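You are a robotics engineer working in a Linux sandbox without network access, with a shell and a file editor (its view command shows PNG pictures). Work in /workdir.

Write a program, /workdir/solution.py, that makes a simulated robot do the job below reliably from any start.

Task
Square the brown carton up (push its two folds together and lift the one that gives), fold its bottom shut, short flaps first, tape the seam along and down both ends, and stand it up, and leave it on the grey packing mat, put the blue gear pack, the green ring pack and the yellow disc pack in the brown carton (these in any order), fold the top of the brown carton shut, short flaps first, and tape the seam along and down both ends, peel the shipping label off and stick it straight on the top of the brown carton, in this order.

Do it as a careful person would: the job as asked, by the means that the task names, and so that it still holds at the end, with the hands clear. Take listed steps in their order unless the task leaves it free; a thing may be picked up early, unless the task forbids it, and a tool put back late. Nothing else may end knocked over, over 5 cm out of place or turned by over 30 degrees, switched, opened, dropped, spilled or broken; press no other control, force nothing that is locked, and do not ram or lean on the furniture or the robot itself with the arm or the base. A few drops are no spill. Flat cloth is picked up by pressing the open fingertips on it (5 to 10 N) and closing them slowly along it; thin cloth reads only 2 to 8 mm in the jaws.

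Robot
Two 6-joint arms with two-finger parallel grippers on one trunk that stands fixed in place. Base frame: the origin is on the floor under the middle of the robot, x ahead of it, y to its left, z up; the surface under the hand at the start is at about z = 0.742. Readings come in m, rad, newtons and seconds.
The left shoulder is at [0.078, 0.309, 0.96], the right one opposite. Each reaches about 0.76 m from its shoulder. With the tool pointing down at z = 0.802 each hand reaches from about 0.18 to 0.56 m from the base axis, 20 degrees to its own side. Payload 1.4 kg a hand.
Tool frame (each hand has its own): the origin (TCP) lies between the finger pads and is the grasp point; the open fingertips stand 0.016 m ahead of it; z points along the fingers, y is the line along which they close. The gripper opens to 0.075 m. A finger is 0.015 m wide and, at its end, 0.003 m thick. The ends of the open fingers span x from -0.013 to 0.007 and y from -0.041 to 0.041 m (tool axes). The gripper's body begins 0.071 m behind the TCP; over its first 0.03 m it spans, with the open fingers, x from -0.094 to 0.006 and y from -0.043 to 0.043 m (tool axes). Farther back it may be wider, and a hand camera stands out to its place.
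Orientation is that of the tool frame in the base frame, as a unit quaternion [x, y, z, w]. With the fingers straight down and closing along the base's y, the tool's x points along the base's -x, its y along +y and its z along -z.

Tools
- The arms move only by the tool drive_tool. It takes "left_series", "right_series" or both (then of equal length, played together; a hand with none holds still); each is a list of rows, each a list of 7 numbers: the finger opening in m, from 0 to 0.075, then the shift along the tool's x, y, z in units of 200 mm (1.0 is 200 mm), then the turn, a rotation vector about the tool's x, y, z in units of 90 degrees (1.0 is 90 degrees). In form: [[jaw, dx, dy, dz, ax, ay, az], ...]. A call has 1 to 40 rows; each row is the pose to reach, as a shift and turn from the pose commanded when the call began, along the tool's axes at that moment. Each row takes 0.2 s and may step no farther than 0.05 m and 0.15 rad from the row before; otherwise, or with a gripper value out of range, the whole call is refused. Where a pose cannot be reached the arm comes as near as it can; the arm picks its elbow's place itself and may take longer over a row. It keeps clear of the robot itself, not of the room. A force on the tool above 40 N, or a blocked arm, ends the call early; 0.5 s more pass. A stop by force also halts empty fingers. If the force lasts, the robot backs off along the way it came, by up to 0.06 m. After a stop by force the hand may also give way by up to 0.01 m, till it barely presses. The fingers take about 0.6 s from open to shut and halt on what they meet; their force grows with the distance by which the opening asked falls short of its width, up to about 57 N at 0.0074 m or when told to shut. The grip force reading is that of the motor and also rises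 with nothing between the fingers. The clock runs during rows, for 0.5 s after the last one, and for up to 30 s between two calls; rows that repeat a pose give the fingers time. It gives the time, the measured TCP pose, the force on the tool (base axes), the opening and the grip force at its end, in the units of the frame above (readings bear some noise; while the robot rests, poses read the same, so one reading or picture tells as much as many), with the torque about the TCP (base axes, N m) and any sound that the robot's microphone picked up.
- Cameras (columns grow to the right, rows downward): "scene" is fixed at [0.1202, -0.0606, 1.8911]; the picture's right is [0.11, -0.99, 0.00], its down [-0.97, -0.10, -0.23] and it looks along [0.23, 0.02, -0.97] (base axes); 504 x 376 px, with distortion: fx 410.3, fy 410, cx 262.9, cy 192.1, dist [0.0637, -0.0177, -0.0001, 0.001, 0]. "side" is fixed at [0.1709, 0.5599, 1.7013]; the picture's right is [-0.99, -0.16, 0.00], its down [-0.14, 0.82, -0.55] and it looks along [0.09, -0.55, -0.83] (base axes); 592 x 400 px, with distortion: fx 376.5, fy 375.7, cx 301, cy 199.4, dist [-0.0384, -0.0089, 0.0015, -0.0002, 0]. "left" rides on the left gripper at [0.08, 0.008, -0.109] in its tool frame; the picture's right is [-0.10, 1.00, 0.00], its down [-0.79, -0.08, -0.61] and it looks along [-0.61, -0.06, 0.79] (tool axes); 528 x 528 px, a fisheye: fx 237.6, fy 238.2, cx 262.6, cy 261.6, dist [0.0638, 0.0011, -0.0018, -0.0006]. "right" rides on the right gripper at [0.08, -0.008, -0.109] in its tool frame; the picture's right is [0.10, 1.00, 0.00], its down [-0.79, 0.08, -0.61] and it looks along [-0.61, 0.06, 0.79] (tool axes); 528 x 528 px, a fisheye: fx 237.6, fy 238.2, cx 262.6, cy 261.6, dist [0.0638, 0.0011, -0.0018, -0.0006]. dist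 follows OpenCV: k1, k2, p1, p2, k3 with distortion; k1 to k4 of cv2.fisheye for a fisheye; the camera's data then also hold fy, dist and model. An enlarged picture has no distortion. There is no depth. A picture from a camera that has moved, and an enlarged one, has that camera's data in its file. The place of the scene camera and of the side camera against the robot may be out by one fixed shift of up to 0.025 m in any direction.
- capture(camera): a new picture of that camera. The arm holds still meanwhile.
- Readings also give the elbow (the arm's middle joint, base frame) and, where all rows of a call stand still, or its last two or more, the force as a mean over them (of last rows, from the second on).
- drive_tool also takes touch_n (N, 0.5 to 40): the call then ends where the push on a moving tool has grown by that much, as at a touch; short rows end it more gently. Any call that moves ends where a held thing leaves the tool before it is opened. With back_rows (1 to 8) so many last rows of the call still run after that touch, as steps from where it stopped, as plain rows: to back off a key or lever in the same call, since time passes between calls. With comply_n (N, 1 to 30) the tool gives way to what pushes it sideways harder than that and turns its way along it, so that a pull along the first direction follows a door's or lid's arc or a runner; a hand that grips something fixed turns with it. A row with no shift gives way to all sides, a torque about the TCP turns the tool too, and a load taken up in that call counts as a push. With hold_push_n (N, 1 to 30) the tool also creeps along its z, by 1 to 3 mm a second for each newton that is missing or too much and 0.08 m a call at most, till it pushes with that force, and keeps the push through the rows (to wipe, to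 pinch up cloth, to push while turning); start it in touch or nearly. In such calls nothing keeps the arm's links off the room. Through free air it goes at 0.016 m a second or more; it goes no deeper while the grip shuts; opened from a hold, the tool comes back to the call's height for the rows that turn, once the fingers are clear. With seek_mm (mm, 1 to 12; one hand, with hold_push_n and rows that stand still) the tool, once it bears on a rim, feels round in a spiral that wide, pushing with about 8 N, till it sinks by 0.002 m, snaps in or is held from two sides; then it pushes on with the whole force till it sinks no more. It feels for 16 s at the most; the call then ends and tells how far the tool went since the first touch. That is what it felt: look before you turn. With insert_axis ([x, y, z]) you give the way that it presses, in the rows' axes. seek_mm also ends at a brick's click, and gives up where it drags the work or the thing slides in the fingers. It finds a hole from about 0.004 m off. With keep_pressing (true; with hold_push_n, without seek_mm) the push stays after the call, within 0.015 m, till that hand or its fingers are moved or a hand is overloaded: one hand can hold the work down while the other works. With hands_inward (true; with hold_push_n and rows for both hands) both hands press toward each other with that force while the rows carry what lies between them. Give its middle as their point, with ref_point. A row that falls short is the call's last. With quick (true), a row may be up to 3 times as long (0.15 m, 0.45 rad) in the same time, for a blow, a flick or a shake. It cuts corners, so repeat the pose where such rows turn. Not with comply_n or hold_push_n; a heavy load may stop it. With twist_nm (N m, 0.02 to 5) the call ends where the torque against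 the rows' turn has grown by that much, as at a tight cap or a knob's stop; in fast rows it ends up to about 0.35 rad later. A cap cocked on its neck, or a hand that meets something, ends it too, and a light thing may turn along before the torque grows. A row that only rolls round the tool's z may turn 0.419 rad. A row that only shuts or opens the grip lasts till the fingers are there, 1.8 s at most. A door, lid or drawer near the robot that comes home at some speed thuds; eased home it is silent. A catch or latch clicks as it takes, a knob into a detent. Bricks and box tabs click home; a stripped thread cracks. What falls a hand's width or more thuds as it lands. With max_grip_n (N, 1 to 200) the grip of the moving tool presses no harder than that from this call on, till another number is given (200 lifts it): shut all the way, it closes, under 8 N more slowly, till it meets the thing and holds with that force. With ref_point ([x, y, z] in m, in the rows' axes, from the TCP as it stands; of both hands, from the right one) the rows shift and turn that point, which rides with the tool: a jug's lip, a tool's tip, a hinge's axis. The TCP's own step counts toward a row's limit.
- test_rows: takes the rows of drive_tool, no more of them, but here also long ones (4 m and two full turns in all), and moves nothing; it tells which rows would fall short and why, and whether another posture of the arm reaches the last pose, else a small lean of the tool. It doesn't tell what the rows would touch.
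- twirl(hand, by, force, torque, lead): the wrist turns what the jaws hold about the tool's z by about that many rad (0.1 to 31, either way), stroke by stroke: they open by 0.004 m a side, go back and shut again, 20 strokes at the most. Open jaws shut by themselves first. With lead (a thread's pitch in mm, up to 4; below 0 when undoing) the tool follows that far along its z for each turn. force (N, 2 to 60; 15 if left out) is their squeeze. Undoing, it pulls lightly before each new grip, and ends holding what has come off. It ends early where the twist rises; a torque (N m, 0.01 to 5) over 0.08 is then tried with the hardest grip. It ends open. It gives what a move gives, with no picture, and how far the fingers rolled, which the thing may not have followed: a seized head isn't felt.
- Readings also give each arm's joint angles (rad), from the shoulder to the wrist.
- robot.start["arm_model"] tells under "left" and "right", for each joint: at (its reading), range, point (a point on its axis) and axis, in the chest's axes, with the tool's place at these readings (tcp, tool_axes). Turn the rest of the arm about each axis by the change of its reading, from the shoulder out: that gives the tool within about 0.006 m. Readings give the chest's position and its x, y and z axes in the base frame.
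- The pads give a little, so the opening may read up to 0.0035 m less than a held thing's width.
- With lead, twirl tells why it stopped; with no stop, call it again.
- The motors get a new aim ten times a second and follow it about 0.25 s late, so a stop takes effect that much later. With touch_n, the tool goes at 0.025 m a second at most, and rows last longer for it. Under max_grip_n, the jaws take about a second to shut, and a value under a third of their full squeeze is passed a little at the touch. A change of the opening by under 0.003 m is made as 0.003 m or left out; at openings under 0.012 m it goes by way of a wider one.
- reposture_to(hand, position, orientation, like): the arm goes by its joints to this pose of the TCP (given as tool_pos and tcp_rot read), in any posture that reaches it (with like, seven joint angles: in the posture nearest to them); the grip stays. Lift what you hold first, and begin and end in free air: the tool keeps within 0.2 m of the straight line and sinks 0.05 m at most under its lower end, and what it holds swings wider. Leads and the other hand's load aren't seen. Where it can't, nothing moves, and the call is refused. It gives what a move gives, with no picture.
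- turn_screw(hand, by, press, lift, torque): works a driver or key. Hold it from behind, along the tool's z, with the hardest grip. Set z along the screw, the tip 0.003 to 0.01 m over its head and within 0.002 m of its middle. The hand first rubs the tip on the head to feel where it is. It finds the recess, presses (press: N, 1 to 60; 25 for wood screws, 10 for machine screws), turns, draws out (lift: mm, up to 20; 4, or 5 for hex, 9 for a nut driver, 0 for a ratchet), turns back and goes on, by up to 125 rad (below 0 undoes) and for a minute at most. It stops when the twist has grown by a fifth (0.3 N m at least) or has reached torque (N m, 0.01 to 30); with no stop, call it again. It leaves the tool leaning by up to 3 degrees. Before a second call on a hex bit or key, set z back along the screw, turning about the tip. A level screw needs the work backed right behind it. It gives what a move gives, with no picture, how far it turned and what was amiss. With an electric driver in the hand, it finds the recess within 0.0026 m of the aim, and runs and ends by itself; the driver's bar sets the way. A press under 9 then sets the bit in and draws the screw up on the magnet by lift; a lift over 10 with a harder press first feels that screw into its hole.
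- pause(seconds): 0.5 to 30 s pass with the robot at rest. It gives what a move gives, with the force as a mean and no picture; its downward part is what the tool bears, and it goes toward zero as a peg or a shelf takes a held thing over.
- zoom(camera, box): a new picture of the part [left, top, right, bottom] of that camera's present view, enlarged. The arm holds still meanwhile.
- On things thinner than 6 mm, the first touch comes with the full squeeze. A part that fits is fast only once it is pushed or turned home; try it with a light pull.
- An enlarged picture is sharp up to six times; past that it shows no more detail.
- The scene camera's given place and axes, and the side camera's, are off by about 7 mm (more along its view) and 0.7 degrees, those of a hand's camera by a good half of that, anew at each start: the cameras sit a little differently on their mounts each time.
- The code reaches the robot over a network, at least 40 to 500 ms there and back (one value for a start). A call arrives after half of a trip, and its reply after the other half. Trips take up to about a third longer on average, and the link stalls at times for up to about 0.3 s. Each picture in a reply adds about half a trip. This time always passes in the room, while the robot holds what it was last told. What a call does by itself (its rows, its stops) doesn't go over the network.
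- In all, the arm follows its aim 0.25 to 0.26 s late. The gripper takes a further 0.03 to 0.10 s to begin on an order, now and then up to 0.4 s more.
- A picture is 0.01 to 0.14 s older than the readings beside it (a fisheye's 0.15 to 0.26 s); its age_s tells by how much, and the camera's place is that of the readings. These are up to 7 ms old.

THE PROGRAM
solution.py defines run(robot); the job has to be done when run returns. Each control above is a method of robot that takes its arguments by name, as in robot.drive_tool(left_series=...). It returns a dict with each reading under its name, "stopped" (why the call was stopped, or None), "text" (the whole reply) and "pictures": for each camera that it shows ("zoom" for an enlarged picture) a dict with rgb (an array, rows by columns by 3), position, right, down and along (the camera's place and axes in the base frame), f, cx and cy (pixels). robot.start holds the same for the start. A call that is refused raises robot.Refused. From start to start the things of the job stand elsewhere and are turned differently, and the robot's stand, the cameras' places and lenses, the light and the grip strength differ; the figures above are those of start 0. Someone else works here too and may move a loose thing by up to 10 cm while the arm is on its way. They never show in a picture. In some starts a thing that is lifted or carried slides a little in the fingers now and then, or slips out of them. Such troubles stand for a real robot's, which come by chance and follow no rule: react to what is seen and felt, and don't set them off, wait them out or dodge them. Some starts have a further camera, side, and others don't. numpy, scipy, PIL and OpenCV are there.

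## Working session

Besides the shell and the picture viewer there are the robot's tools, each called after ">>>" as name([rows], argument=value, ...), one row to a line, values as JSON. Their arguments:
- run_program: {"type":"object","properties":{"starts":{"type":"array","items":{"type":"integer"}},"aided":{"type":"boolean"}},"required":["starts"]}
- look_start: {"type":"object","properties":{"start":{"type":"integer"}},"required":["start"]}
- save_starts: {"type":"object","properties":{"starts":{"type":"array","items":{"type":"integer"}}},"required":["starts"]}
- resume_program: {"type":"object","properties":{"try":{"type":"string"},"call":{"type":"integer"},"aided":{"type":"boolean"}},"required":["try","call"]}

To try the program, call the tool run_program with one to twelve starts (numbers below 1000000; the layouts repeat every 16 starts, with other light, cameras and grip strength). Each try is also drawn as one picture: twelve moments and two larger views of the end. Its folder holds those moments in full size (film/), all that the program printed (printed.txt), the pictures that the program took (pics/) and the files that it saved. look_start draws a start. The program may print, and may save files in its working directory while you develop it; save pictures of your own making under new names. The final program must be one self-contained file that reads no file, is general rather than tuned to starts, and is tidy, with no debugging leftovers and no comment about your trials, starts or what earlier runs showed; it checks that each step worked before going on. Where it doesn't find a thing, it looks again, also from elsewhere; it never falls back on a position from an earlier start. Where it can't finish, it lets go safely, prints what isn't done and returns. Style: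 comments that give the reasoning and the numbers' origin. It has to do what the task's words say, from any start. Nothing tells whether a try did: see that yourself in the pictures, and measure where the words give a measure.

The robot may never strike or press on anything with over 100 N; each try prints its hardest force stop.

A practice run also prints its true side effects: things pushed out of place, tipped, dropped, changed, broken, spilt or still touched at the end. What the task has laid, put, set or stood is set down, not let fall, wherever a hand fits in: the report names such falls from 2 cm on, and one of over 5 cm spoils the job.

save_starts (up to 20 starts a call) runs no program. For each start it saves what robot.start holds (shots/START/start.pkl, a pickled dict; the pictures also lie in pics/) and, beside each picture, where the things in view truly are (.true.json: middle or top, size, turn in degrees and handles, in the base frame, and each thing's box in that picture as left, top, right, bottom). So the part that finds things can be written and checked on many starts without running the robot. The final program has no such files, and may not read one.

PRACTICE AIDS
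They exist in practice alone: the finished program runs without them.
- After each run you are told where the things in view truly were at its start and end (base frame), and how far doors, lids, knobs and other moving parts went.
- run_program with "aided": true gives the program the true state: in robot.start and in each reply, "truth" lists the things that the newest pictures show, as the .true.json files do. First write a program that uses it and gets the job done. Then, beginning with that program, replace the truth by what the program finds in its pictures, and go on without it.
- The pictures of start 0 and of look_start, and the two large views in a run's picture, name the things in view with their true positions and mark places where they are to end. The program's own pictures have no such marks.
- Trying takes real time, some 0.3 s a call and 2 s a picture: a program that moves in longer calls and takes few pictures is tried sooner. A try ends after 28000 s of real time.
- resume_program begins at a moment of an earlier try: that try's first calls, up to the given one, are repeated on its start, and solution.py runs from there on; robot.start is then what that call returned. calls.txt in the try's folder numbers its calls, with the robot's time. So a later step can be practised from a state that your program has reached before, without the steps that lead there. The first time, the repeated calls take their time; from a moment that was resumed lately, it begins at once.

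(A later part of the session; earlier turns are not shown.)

```bash
cd /workdir; ls; wc -l prog/*; cat mk2.sh; cat prog/p0_geometry.py
```

```text
__pycache__
cal
dry.py
exp
lastm.sh
lib.py
lib2.py
mk.sh
mk2.sh
mont.py
pics
prog
rect.py
runs
short.sh
shots
solution.py
src
start0
tmp
   141 prog/p0_geometry.py
   292 prog/p1_arm.py
   226 prog/p2_drive.py
   374 prog/p3_vision.py
   388 prog/p4_things.py
   206 prog/p5_carton.py
   133 prog/p6_flaps.py
   173 prog/p7_tape.py
    26 prog/p9_job.py
   111 prog/pz_dev.py
  2070 total
#!/bin/bash
# mk2.sh [exp file]: builds solution.py from prog/ (with the dev part and the experiment if one is given)
cd /workdir
if [ -z "$1" ]; then cat prog/p[0-9]_*.py | grep -v '#dev$' > solution.py; else cat prog/p[0-9]_*.py prog/pz_dev.py "$@" > solution.py; fi
python3 -m py_compile solution.py; date
"""Squares, tapes, fills, shuts and labels a carton with two soft arms.

The arms' readings are off by some degrees, so the outline of the packing mat serves as a calibration target:
each hand picture refines a model of where that hand truly is. All places below are in the base frame as
that model sees it, in metres; angles are in degrees unless they are joint angles. Each step of the job looks,
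acts, looks again and is repeated if the carton is not as it should be.
"""
import contextlib
import copy
import itertools
import math

import cv2
import numpy as np
from scipy import ndimage
from scipy.spatial.transform import Rotation


class Mishap(Exception):
    """A step went wrong in a way that a new look and another attempt may mend."""


def first_of(attempt, options):
    """What the attempt gives for the first of the options with which it doesn't fail."""
    for option in options[:-1]:
        try:
            return attempt(option)
        except Mishap:
            continue
    return attempt(options[-1])


# ---------------------------------------------------------------------------------------------------------
# Geometry. Poses are 4 x 4 matrices; most helpers also take stacks of them.
# ---------------------------------------------------------------------------------------------------------
X, Y, Z = np.eye(3)


def vec(*values):
    return np.array(values, float)


def norm(v):
    return np.linalg.norm(v, axis=-1)


def unit(v):
    return v / (norm(v)[..., None] + 1e-12)


def sind(angle):
    return np.sin(np.radians(angle))


def cosd(angle):
    return np.cos(np.radians(angle))


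def wrap(angle, period=360):
    return (angle + period / 2) % period - period / 2


def heading(v):
    return np.degrees(np.arctan2(v[..., 1], v[..., 0]))


def spin(axis, radians):
    """Turn about a unit axis (Rodrigues' formula), for one angle or an array of them."""
    k = np.array([[0, -axis[2], axis[1]], [axis[2], 0, -axis[0]], [-axis[1], axis[0], 0]])
    a = np.asarray(radians, float)[..., None, None]
    return np.eye(3) + np.sin(a) * k + (1 - np.cos(a)) * (k @ k)


def turn(axis, degrees):
    return spin(axis, np.radians(degrees))


def from_rotvec(v):
    v = np.asarray(v, float)
    return Rotation.from_rotvec(v.reshape(-1, 3)).as_matrix().reshape(v.shape + (3,))


def to_rotvec(R):
    return Rotation.from_matrix(R.reshape(-1, 3, 3)).as_rotvec().reshape(R.shape[:-1])


def pose(p, R=np.eye(3)):
    p = np.asarray(p, float)
    T = np.zeros(np.broadcast_shapes(p.shape[:-1], R.shape[:-2]) + (4, 4))
    T[..., :3, :3], T[..., :3, 3], T[..., 3, 3] = R, p, 1
    return T


def place(T):
    return T[..., :3, 3]


def axes(T):
    return T[..., :3, :3]


def inverse(T):
    R = np.swapaxes(axes(T), -1, -2)
    return pose(-(R @ place(T)[..., None])[..., 0], R)


def carry(T, points):
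    """Points given in the frame T, in the outer frame. A stack of frames gives a stack of results."""
    points = np.asarray(points, float)
    if points.ndim == 1:
        return axes(T) @ points + place(T)
    return points @ np.swapaxes(axes(T), -1, -2) + place(T)[..., None, :]


def shifted(T, by):
    return pose(place(T) + by, axes(T))


def nudged(T, twist):
    """T shifted by twist[:3] and turned about its own origin by the rotation vector twist[3:]."""
    return pose(place(T) + twist[..., :3], from_rotvec(twist[..., 3:]) @ axes(T))


def twist_between(A, B):
    return np.concatenate([place(B) - place(A), to_rotvec(axes(B) @ np.swapaxes(axes(A), -1, -2))], -1)


def blend(A, B, share):
    return nudged(A, twist_between(A, B) * share)


def flat_pose(x, y, yaw, z):
    return pose(np.stack(np.broadcast_arrays(x, y, z), -1), turn(Z, yaw))


def slope(function, x, step=1e-5):
    """Derivative of a function of a vector, with the vector's index last."""
    here = function(x)
    return np.stack([(function(x + step * d) - here) / step for d in np.eye(len(x))], -1)
```

```bash
cd /workdir; cat prog/p1_arm.py
```

```text
# ---------------------------------------------------------------------------------------------------------
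# The arms: kinematics, shape and softness
# ---------------------------------------------------------------------------------------------------------
MIRROR = {"left": -1, "right": 1}
# Link sizes and joint ranges are those of robot.start["arm_model"], without its idle third joint.
ARM_BASE = {"left": vec(0.06, 0.3, 0.96), "right": vec(0.06, -0.3, 0.96)}
UPPER_ARM, FOREARM, WRIST_DROP = vec(0, 0, 0.264), vec(0.245, 0, 0.06), 0.074
SHOULDER_OUT, WRIST_TO_TCP = 0.02, vec(0.044, 0, 0.1663)
JOINT_LOW = vec(-2.583, -1.536, 0.035, -1.536, 0.035, -2.059)
JOINT_HIGH = vec(3.019, 2.059, 3.054, 1.536, 3.107, 2.059)
DOWN = np.diag([-1.0, 1.0, -1.0])
OPEN = 0.075
TIP = vec(0, 0, 0.016)

# Identified from the lag of the joint readings behind their commands: stiffness (N m/rad), the dead band
# that friction leaves (rad), and how that band widens with the joint's load (rad/N m).
STIFFNESS = vec(80, 80, 80, 10, 10, 10)
DEAD_BAND = vec(0.0068, 0.009, 0.003, 0.020, 0.0185, 0.015)
DEAD_BAND_PER_LOAD = vec(0, 0.002, 0.0033, 0.004, 0, 0)
DROOP = vec(0, 0.0003, 0.0008, 0, 0, 0)
# Identified from hand pictures of the mat: play (rad) and give (rad/N m) between motor and link.
PLAY = np.radians([0.17, 0.09, 0.04, 0.07, 0.16, 0.15])
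GIVE = np.radians([0.05, 0.05, 0.03, 0.45, 0.65, 0.7])
# What differs from one day to the next, and by about how much: six joint offsets, the shift and turn of the
# arm's base, and the shift and turn of the camera on its mount.
ERROR_MEAN = np.r_[np.zeros(9), 0, np.radians(-0.9), 0, np.zeros(6)]
ERROR_SD = np.r_[np.radians([0.5, 0.6, 0.6, 3, 2.5, 2.5]), 0.025, 0.025, 0.008, np.radians([0.25, 0.5, 1.5]),
                 np.full(3, 0.0045), np.radians([0.5] * 3)]


def attitude(azimuth, tilt, roll=0):
    """Tool axes: from straight down the fingers tilt toward the azimuth. At roll 0 the camera is below."""
    return turn(Z, azimuth) @ turn(Y, -np.asarray(tilt)) @ turn(Z, roll) @ DOWN


def holding(p, R, point=TIP):
    """The tool pose with axes R that brings the tool's point to p."""
    return pose(p - (R @ np.asarray(point)[..., None])[..., 0], R)


def chain(name, q):
    """Tool pose, and each joint's axis and a point on it."""
    s, q = MIRROR[name], np.asarray(q)
    yaw = spin(Z, s * q[..., 0])
    forearm = yaw @ spin(Y, q[..., 1] + q[..., 2] - math.pi / 2)
    wrist = forearm @ spin(Y, q[..., 3] - math.pi / 2)
    R = wrist @ spin(X, -s * (q[..., 4] - math.pi / 2)) @ spin(Z, -s * q[..., 5]) @ DOWN
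    shoulder = ARM_BASE[name] + yaw[..., 0] * SHOULDER_OUT
    elbow = shoulder + yaw @ spin(Y, q[..., 1]) @ UPPER_ARM
    upper_wrist = elbow + forearm @ FOREARM
    lower_wrist = upper_wrist - wrist[..., 2] * WRIST_DROP
    across = yaw[..., 1]
    joint_axes = np.stack([s * yaw[..., 2], across, across, across, -s * wrist[..., 0], s * R[..., 2]], -2)
    pivots = np.stack([0 * shoulder + ARM_BASE[name], shoulder, elbow, upper_wrist, lower_wrist, lower_wrist], -2)
    return pose(lower_wrist + R @ WRIST_TO_TCP, R), joint_axes, pivots


def solve(name, T):
    """Elbow-up joint angles for a tool pose, and how far the arm is from being stretched out (about rad)."""
    s = MIRROR[name]
    w = place(T) - axes(T) @ WRIST_TO_TCP - ARM_BASE[name]
    yaw = np.arctan2(w[..., 1], w[..., 0])
    M = spin(Z, -yaw) @ axes(T) @ DOWN
    pitch = np.arctan2(M[..., 0, 2], M[..., 2, 2])
    out = norm(w[..., :2]) - SHOULDER_OUT + WRIST_DROP * np.sin(pitch)
    up = w[..., 2] + WRIST_DROP * np.cos(pitch)
    a, b, c = norm(UPPER_ARM), norm(FOREARM), np.hypot(out, up)
    bend = np.arccos(np.clip((c * c - a * a - b * b) / (2 * a * b), -1, 1))
    shoulder = np.arctan2(out, up) - np.arctan2(b * np.sin(bend), a + b * np.cos(bend))
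    elbow = bend + math.atan2(FOREARM[2], FOREARM[0])
    q = [s * yaw, shoulder, elbow, wrap(pitch - shoulder - elbow + math.pi, 2 * math.pi),
         math.pi / 2 + s * np.arcsin(np.clip(M[..., 1, 2], -1, 1)), -s * np.arctan2(M[..., 1, 0], M[..., 1, 1])]
    return np.stack(q, -1), (a + b - c) * 10


def beads(start, end, count, radius):
    """A row of spheres (x, y, z, radius)."""
    return np.c_[np.linspace(start, end, count), np.full(count, radius)]


def camera_place(name):
    return vec(0.08, -MIRROR[name] * 0.008, -0.109)


def hand_spheres(name, gap):
    """The hand in its tool frame, measured in pictures: two tapering fingers, their carriages, the rail, the
    motor and the camera on its stalk."""
    finger = np.vstack([beads((0.005, 0.002, 0.006), (0.007, 0.002, -0.05), 5, 0.002),
                        beads((-0.015, 0.002, 0.004), (-0.09, 0.002, -0.05), 6, 0.002),
                        beads((0.004, 0.006, 0.003), (0.006, 0.033, -0.05), 5, 0.002),
                        beads((-0.015, 0.006, 0.003), (-0.06, 0.033, -0.05), 5, 0.002),
                        beads((0.004, 0.002, 0.014), (-0.006, 0.002, 0.014), 2, 0.002),
                        beads((0, 0.026, -0.062), (-0.092, 0.026, -0.062), 5, 0.012)]) + vec(0, gap / 2, 0, 0)
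    rail = [beads((-0.002, y, -0.08), (-0.086, y, -0.08), 4, 0.012) for y in (-0.033, 0, 0.033)]
    return np.vstack([finger, finger * vec(1, -1, 1, 1), *rail,
                      beads((-0.044, 0, -0.115), (-0.044, 0, -0.175), 3, 0.033),
                      beads((0, 0, -0.12), (0.06, 0, -0.115), 4, 0.009), np.r_[camera_place(name), 0.018]])


HAND_SPHERES = len(hand_spheres("left", 0))
ARM_SPHERES = HAND_SPHERES + 13     # with those of the links; those of a load follow


def leading(R, direction):
    """The corner of the shut fingertips that lies foremost in a direction, in the tool's frame."""
    corners = np.array([(x, y, TIP[2]) for x in (-0.008, 0.005) for y in (-0.003, 0.003)])
    return corners[np.argmax((np.asarray(direction)[..., None, :] @ R @ corners.T)[..., 0, :], -1)]


def rise_of(R, points):
    """How far points of the tool lie above the lowest corner of its shut fingertips."""
    return (R @ (points - leading(R, -Z))[..., None])[..., 2, 0]


def carry_spheres(T, spheres):
    centres = carry(T, spheres[:, :3])
    return np.concatenate([centres, np.broadcast_to(spheres[:, 3:], centres.shape[:-1] + (1,))], -1)


class Arm:
    """One arm: what it reads, what it was told, and the model that links both to where the hand truly is."""

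    def __init__(self, name):
        self.name = name
        self.error, self.error_cov = ERROR_MEAN, np.diag(ERROR_SD ** 2)
        self.reading = self.q = self.gap = self.force = None
        self.command = None                     # the pose that the robot was last told, as it reads poses
        self.aim = None                         # the true pose that was meant by it
        self.in_step = False                    # False after a stop, when the command is only roughly known
        self.jaw = OPEN
        self.tints = []                         # the colour cast of its camera, picture by picture
        self.lean = np.zeros(6)                 # -1..1: on which side of its dead band each joint trails
        self.push, self.point = np.zeros(3), TIP    # the force that the tool is to exert, and where
        self.held, self.load = None, np.eye(4)      # the thing that it carries, and its pose in the tool's frame

    @property
    def weight(self):
        return 9.81 * self.held.mass if self.held else 0

    def base(self, error=None):
        error = self.error if error is None else error
        return nudged(pose(ARM_BASE[self.name]), error[6:12]) @ pose(-ARM_BASE[self.name])

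    def set_error(self, error):
        """With a new model, the standing command means another pose."""
        meant = self.joints(self.aim)[0] - self.error[:6]
        self.error, self.aim = error, self.pose_at(meant, error)

    def torques(self, q, push):
        """Joint torques from the arm's own weight (link masses estimated), and from the load and the push."""
        T, joint_axes, pivots = chain(self.name, q)

        def of(point, force, joints=6):
            return (np.cross(point - pivots, force) * joint_axes).sum(1) * (np.arange(6) < joints)

        links = [((pivots[j] + pivots[j + 1]) / 2, mass, j + 1) for j, mass in ((1, 1.2), (2, 0.9), (3, 0.45))]
        links += [(pivots[4], 0.35, 5), (carry(T, (-0.035, 0, -0.1)), 0.75, 6)]
        own = sum(of(centre, -9.81 * mass * Z, joints) for centre, mass, joints in links)
        return own, of(place(T @ self.load), -self.weight * Z) + of(carry(T, self.point), -push)

    def link_angles(self):
        """The links' angles by the readings, but for the joint offsets."""
        return self.q - PLAY * self.lean + GIVE * sum(self.torques(self.q, self.push))

    def pose_at(self, link_angles, error):
        return self.base(error) @ chain(self.name, link_angles + error[:6])[0]

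    @property
    def pose(self):
        return self.pose_at(self.link_angles(), self.error)

    def where(self):
        return carry(self.pose, self.point)

    def lag(self):
        return carry(self.aim, self.point) - self.where()

    def joints(self, T):
        """True joint angles for true tool poses, and the room (rad) that is left to the nearest limit."""
        q, slack = solve(self.name, inverse(self.base()) @ T)
        read = q - self.error[:6]
        return q, np.minimum(np.minimum(read - JOINT_LOW, JOINT_HIGH - read).min(-1), slack)

    def tool(self, q):
        return self.base() @ chain(self.name, q)[0]

    def spheres(self, q, gap=None):
        """The arm, the hand and its load as spheres, for true joint angles."""
        T, joint_axes, pivots = chain(self.name, q)
        shoulder, elbow, upper, lower = (pivots[..., j, :] for j in (1, 2, 3, 4))
        out = -MIRROR[self.name] * joint_axes[..., 4, :]
        along = unit(upper - elbow)
        raised = elbow + 0.058 * unit(np.cross(along, joint_axes[..., 1, :])) + 0.014 * along
        # Round the elbow, the radii are those by which the robot keeps its arms apart (probed with test_rows).
        rows = [(lower + out * 0.04, lower + out * 0.075, (0.034, 0.034)), (upper, upper + out * 0.06, (0.036, 0.036)),
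                (raised, upper, (0.04, 0.064, 0.042, 0.038, 0.038, 0.038)),
                ((shoulder + elbow) / 2, elbow, (0.046, 0.051, 0.059))]
        links = np.stack([np.concatenate([a + (b - a) * k / (len(radii) - 1), 0 * a[..., :1] + radius], -1)
                          for a, b, radii in rows for k, radius in enumerate(radii)], -2)
        hand = carry_spheres(T, hand_spheres(self.name, self.jaw if gap is None else gap))
        load = [carry_spheres(T @ self.load, self.held.spheres)] if self.held else []
        spheres = np.concatenate([hand, links, *load], -2)
        spheres[..., :3] = spheres[..., :3] @ axes(self.base()).T + place(self.base())
        return spheres

    def body(self):
        return self.spheres(self.joints(self.aim)[0])

    def bearable(self, push, most=20):
        """The push, cut down to `most` N and to what turns the command 0.3 rad off the soft arm's pose. Not far
        beyond that, the robot takes the arm for blocked."""
        q = self.joints(self.aim)[0]
        pushes = np.outer(np.linspace(1, 0.3, 15), push * min(1, most / (norm(push) + 1e-9)))
        return next((push for push in pushes if norm(self.torques(q, push)[1] / STIFFNESS @ chain(self.name, q)[1]) < 0.3),
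                    pushes[-1])

    def command_for(self, q, push, before):
        """The command that brings the links to q with the tool exerting `push`: it leads the joints by their
        dead band, on the side toward which they go, and by their load over their stiffness."""
        self.lean = np.clip(self.lean + (q - before) / 0.002, -1, 1)
        own, load = self.torques(q, push)
        motor = q - self.error[:6] + PLAY * self.lean - GIVE * (own + load)
        band = DEAD_BAND + DEAD_BAND_PER_LOAD * np.abs(own + load)
        told = np.clip(motor + band * self.lean - DROOP * own - load / STIFFNESS, JOINT_LOW + 0.01, JOINT_HIGH - 0.01)
        told[2] = max(told[2], 0.3)     # short of the stretched arm, which the robot calls out of reach
        return chain(self.name, told)[0]


# ---------------------------------------------------------------------------------------------------------
# Keeping clear. Obstacles are boxes (pose, half sizes), by name.
# ---------------------------------------------------------------------------------------------------------
def box_gaps(spheres, box):
    frame, half = box
    outside = np.abs((spheres[..., :3] - place(frame)) @ axes(frame)) - half
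    return norm(np.maximum(outside, 0)) + np.minimum(outside.max(-1), 0) - spheres[..., 3]


def sphere_gap(spheres, others):
    """Least gap between each set of spheres of a stack and one other set."""
    a, b = spheres[..., :3], others[:, :3]
    squares = (a * a).sum(-1)[..., None] + (b * b).sum(-1) - 2 * a @ b.T
    return (np.sqrt(np.maximum(squares, 0)) - spheres[..., 3:] - others[:, 3]).min((-1, -2))


def gaps(spheres, boxes, other_arm):
    """Least gap to each box and, last, to the other arm."""
    return np.stack([box_gaps(spheres, box).min(-1) for box in boxes] + [sphere_gap(spheres, other_arm)], -1)


def plan_path(arm, goal, boxes, other_arm, margin):
    """A joint path to `goal` by two trees that grow toward each other (RRT-connect), then cut short. It
    keeps the margin from everything that its two ends keep it from."""
    start = arm.joints(arm.aim)[0]
    rng = np.random.default_rng(0)
    weight = vec(0.5, 0.45, 0.35, 0.25, 0.2, 0.12)      # about how far the hand moves per rad of each joint
    at_ends = gaps(arm.spheres(np.array([start, goal])), boxes, other_arm)

    def free(a, b):
        q = np.linspace(a, b, int(norm((b - a) * weight) / 0.012) + 2)
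        # Near an end that lies closer to something, the margin shrinks to what that end has.
        eased = [gap - 0.003 + 0.15 * norm((q - end) * weight)[:, None] for gap, end in zip(at_ends, (start, goal))]
        return (gaps(arm.spheres(q), boxes, other_arm) >= np.minimum(margin, np.minimum(*eased))).all()

    def branch(tree, node):
        return branch(tree, node[1]) + [node[0]] if node else []

    if free(start, goal):
        return [start, goal]
    low = np.maximum(np.minimum(start, goal) - 0.7, JOINT_LOW + arm.error[:6] + vec(0, 0, 0.4, 0.1, 0.1, 0.1))
    high = np.minimum(np.maximum(start, goal) + 0.7, JOINT_HIGH + arm.error[:6] - 0.1)
    trees = [[(start, None)], [(goal, None)]]
    for count in range(3000):
        tree, facing = trees[count % 2], trees[1 - count % 2]
        target = rng.uniform(low, high)
        near = min(tree, key=lambda node: norm((node[0] - target) * weight))
        new = near[0] + (target - near[0]) * min(1, rng.uniform(0.03, 0.25) / norm((target - near[0]) * weight))
        if free(near[0], new):
            tree.append((new, near))
            meet = min(facing, key=lambda node: norm((node[0] - new) * weight))
            if free(new, meet[0]):
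                path = (branch(tree, tree[-1]) + branch(facing, meet)[::-1])[::1 - 2 * (count % 2)]
                break
    else:
        raise Mishap(f"the {arm.name} hand finds no free way")
    for _ in range(25):
        i, j = np.sort(rng.integers(0, len(path) - 1, 2))
        a, b = (path[k] + (path[k + 1] - path[k]) * rng.random() for k in (i, j))
        if i < j and free(a, b):
            path = path[:i + 1] + [a, b] + path[j + 1:]
    return path
```

```bash
cd /workdir; cat prog/p2_drive.py
```

```text
# ---------------------------------------------------------------------------------------------------------
# Driving the arms
# ---------------------------------------------------------------------------------------------------------
FAR_AWAY = np.array([[9.0, 0, 0, 0]])       # stands for the other arm where that will have made room
SOFTNESS = 110                              # N/m; a little less than the least stiffness measured at the tool


def only(good, ways):
    """Puts the ways that aren't good out of reach, so that no plan takes them."""
    return shifted(ways, ~good[:, None, None] * Z * 9)


class Rig:
    """Both arms and the room round them."""

    def __init__(self, robot):
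        self.robot = robot
        self.left, self.right = self.arms = Arm("left"), Arm("right")
        self.heard, self.mat, self.rng = [], None, np.random.default_rng(0)
        self.things = []                        # those that rest on the table and have been found
        # The robot's own crossbar and mast, measured in pictures; the rest is added as it is seen.
        self.boxes = {"crossbar": (pose((0.025, 0, 0.828)), vec(0.14, 0.43, 0.034)),
                      "mast": (pose((-0.06, 0, 1.2)), vec(0.045, 0.045, 0.4)),
                      "table": (pose((0.7, 0, MAT_Z - 0.1)), vec(0.6, 1.2, 0.1))}
        self.read(robot.start)
        self.lose_step(self.arms)

    def other(self, arm):
        return self.right if arm is self.left else self.left

    def read(self, reply):
        for arm in self.arms:
            if arm.name + "_tool_pos" in reply:
                arm.reading = pose(reply[arm.name + "_tool_pos"],
                                   Rotation.from_quat(reply[arm.name + "_tcp_rot"]).as_matrix())
                arm.q = solve(arm.name, arm.reading)[0]     # finer than the rounded joint readings
                arm.gap, arm.force = reply[arm.name + "_finger_gap"], vec(*reply[arm.name + "_ft_force"])
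        self.heard += [line for line in reply.get("text", "").splitlines() if line.startswith("heard")]
        return reply

    def hears(self, sound):
        return any(sound in line for line in self.heard)

    def lose_step(self, arms):
        """After a stop the robot commands about the pose where the hand stands."""
        for arm in arms:
            arm.push, arm.lean, arm.in_step = np.zeros(3), np.zeros(6), False
            arm.command, arm.aim = arm.reading, arm.pose

    def regain_step(self, arm):
        """Rows are relative to the last command; naming a pose outright makes that known exactly again."""
        T = arm.reading
        try:
            self.read(self.robot.reposture_to(hand=arm.name, position=place(T).tolist(),
                                              orientation=Rotation.from_matrix(axes(T)).as_quat().tolist()))
        except self.robot.Refused:
            return
        arm.command, arm.aim, arm.in_step = T, arm.pose, True

    def move(self, ways, pushes=None, step=0.03, rest=0, least=1, **options):
        """Leads each arm of `ways` through its true poses, with equally many for both. `pushes` are the forces
        that the tools exert there (or, given once, at the end). A row covers `step` at most, each stretch has
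        `least` rows or more, and `rest` more rows stand still at the end."""
        ways = {arm: list(np.reshape(way, (-1, 4, 4))) for arm, way in ways.items()}
        count = max(map(len, ways.values()))
        forces, commands = {}, {arm: [] for arm in ways}
        for arm in ways:
            push = np.asarray((pushes or {}).get(arm, arm.push), float)
            forces[arm] = push if push.ndim == 2 else np.linspace(arm.push, push, count + 1)[1:]
        for i in range(count):
            twists = [twist_between(arm.aim, way[i]) for arm, way in ways.items()]
            rows = max(least, *(math.ceil(max(norm(t[:3]) / step, norm(t[3:]) / 0.12) - 1e-6) for t in twists))
            for arm, way in ways.items():
                before = arm.joints(arm.aim)[0]
                for share in np.arange(1, rows + 1) / rows:
                    q = arm.joints(blend(arm.aim, way[i], share))[0]
                    commands[arm].append(arm.command_for(q, arm.push + (forces[arm][i] - arm.push) * share, before))
                    before = q
                arm.aim, arm.push = way[i], forces[arm][i]
        self.send(commands, rest, options)

    def send(self, commands, rest, options):
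        """Cuts the commands into rows that the robot takes (0.05 m, 0.15 rad, 40 a call) and plays them."""
        rows = {arm: [arm.command] for arm in commands}
        for poses in zip(*commands.values()):
            twists = [twist_between(rows[arm][-1], T) for arm, T in zip(commands, poses)]
            count = max(1, *(math.ceil(max(norm(t[:3]) / 0.048, norm(t[3:]) / 0.145)) for t in twists))
            for arm, twist in zip(commands, twists):
                rows[arm] += [nudged(rows[arm][-1], twist * k / count) for k in range(1, count + 1)]
        rows = {arm: poses[1:] + poses[-1:] * rest for arm, poses in rows.items()}
        for first in range(0, max(map(len, rows.values())), 40):
            series = {}
            for arm, poses in rows.items():
                steps = inverse(arm.command) @ np.array(poses[first:first + 40])
                series[arm.name + "_series"] = np.c_[np.full(len(steps), arm.jaw), place(steps) / 0.2,
                                                     to_rotvec(axes(steps)) / (math.pi / 2)].tolist()
                arm.command = poses[first:first + 40][-1]
            try:
                reply = self.read(self.robot.drive_tool(**series, **options))
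            except self.robot.Refused as refusal:
                self.lose_step(rows)
                raise Mishap(f"a move was refused ({refusal})")
            if reply["stopped"] or "out of reach" in reply["text"]:
                self.lose_step(rows if "out of reach" in reply["text"] else self.arms)
                raise Mishap(f"a move was cut short ({reply['stopped'] or 'out of reach'})")

    def follow(self, arm, way, pushes, tolerance, friction):
        """Leads a pressing tool through a way, and yields the number of each pose that it has reached. The pushes
        are the least that it takes: where the tool falls behind, it pushes harder that way, and keeps that up till
        it has caught up. It ends early where even 16 N leave it far behind. So that the work doesn't slide, it
        bears down hard enough for the given `friction` under that."""
        more = np.zeros(3)
        for k, (T, push) in enumerate(zip(way, pushes)):
            for _ in range(7):
                wanted = push + more
                wanted[2] = min(wanted[2], -norm(wanted[:2]) / friction) if friction < 1 else wanted[2]
                self.move({arm: T}, {arm: arm.bearable(wanted, 16)}, step=0.007, least=2)
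                lag, ahead = arm.lag(), max(-arm.lag() @ unit(push), 0)
                more = (arm.push - push + lag * min(1.5 * SOFTNESS, 2.5 / norm(lag))) * (ahead < 1.5 * tolerance)
                more -= min(more @ unit(push), 0) * unit(push)
                behind = norm(lag + ahead * unit(push))
                if behind < tolerance:
                    break
            traced(self, [arm, self.other(arm)], k)  #dev
            if behind > 3.5 * tolerance:
                return
            yield k

    def shift(self, arm, by, push=None, **options):
        self.move({arm: shifted(arm.aim, by)}, None if push is None else {arm: push}, **options)

    def set_jaw(self, arm, opening, **options):
        arm.jaw = opening
        self.move({arm: arm.aim}, rest=3, **options)

    def obstacles(self, but=()):
        """The boxes to keep clear of, without those of the things and fixtures named in `but`."""
        return ([box for name, box in self.boxes.items() if name not in but]
                + [box for thing in self.things if thing.name not in but for box in thing.boxes()])

    def freedom(self, arm, tools, gap=None, touched=(), but=(), beside=None, tip=0.02):
        """How well the arm can take each of a stack of tool poses: 1 is amply, under 0 not at all. Ample are
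        0.2 rad from a joint's limit, 0.04 m from the other arm (which may be given as the spheres `beside`), and
        0.02 m from the room, less toward the fingertips. Their last `tip` and the load may touch the table
        and the boxes `touched`."""
        q, room = arm.joints(tools)
        free, able = room / 0.2, room > 0
        spheres = arm.spheres(q[able], gap)
        behind = ((carry(tools[able], TIP)[:, None] - spheres[..., :3]) * tools[able][:, None, :3, 2]).sum(-1)
        behind[:, HAND_SPHERES:] = 1
        ample = np.clip(0.2 * behind, 0.005, 0.02)
        shares = [box_gaps(spheres, box) / ample for box in self.obstacles([*but, "table"])]
        behind[:, ARM_SPHERES:] = -1
        shares += [np.where(behind < tip, 1, box_gaps(spheres, box) / ample)
                   for box in [*touched, self.boxes["table"]]]
        apart = sphere_gap(spheres, self.other(arm).body() if beside is None else beside)
        free[able] = np.min([free[able], np.min(shares, (0, 2)), (apart - 0.01) / 0.03], 0)
        return np.minimum(free, 1)

    def plan(self, arm, what, make, ranges, checks, **scene):
        """Searches for a good way to do something. `make` turns columns of values from the `ranges` (least, best,
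        most; without a best one, all are as good) into a stack of ways, each a few tool poses, and further stacks.
        `checks` names the poses to check, with those arguments of `freedom` in which they differ from `scene`.
        Gives the best way and what belongs to it."""
        low, best, high = np.transpose([r if len(r) == 3 else (r[0], np.mean(r), r[1]) for r in ranges])
        wished = np.array([len(r) == 3 for r in ranges])
        shares = self.rng.uniform(-1, 1, (600, len(best))) * np.linspace(0, 1, 600)[:, None] ** (0.4 * wished)

        def merit():
            return np.where(free > 0, np.sqrt(np.abs(free)), 2 * free) - (shares ** 2 * wished).sum(1) / 8

        for spread in (0.3, 0.25, 0.2, 0.15, 0.1, 0.1, 0.05):
            values = best + shares * np.where(shares < 0, best - low, high - best)
            made = make(*values.T)
            ways = made[0][:, list(checks)]
            q, room = arm.joints(ways)
            steps = twist_between(ways[:, :-1], ways[:, 1:])
            jumps = np.abs(np.diff(q, axis=1)).max(-1) - 6 * norm(steps[..., :3]) - 1.5 * norm(steps[..., 3:])
            free = np.minimum(np.minimum(room.min(1), 0.5 - jumps.max(1, initial=0)) / 0.2, 1)
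            # Reach is quick to check and bounds the merit, so only promising ways are checked against the room.
            checked = np.zeros(len(ways), bool)
            while checked.sum() < 240 and not checked[np.argsort(-merit())[:8]].all():
                some = np.argsort(np.where(checked, np.inf, -merit()))[:40]
                checked[some] = True
                for k, special in enumerate(checks.values()):
                    free[some] = np.minimum(free[some], self.freedom(arm, ways[some, k], **{**scene, **special}))
            top = np.argsort(np.where(checked, -merit(), np.inf))[:8]
            if free[top[0]] > (0.9 if spread > 0.2 else 0.5) and merit()[top[0]] > 0.75 - (0.3 - spread) * 4:
                break
            more = shares[self.rng.choice(top, 200)] + self.rng.normal(0, spread, (200, len(best)))
            shares = np.vstack([shares[top], np.clip(more, -1, 1)])
        explain(self, arm, what, ways[top[0]], free[top[0]], values[top[0]], checks, scene)  #dev
        if free[top[0]] < 0.1:
            raise Mishap(f"the {arm.name} hand has no room to {what}")
        return [column[top[0]] for column in made]

    def park(self, arm, jaw=None):
        """Out to its own side, clear of the other arm's work."""
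        s = MIRROR[arm.name]
        self.travel(arm, pose((0.27, -s * 0.47, 1.03), attitude(-s * 30, 15)), jaw)

    def travel(self, arm, goal, jaw=None, but=(), margin=0.02):
        """Takes the hand to a pose by a free way. `but` names what it need not keep clear of."""
        if not arm.in_step:
            self.regain_step(arm)
        q, room = arm.joints(goal)
        if room < 0:
            raise Mishap(f"the {arm.name} hand can't reach a pose")
        jaw = arm.jaw if jaw is None else jaw
        arm.jaw = max(arm.jaw, jaw)     # planned with the wider of the two openings
        path = plan_path(arm, q, self.obstacles(but), self.other(arm).body(), margin)
        arm.jaw, way = jaw, []
        for a, b in zip(path, path[1:]):
            way += list(arm.tool(np.linspace(a, b, int(np.abs(b - a).max() / 0.1) + 2)[1:]))
        self.move({arm: way}, {arm: np.zeros(3)}, step=0.04, rest=1)

    def settle(self, arm, T, tolerance=0.001, **options):
        """Goes to a pose in free air and works off what the joints' friction leaves over."""
        self.move({arm: T}, rest=1, **options)
        for _ in range(3):
            miss = carry(T, arm.point) - arm.where()
            if np.abs(miss).max() < tolerance:
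                break
            self.shift(arm, 0.7 * miss, rest=1)
```

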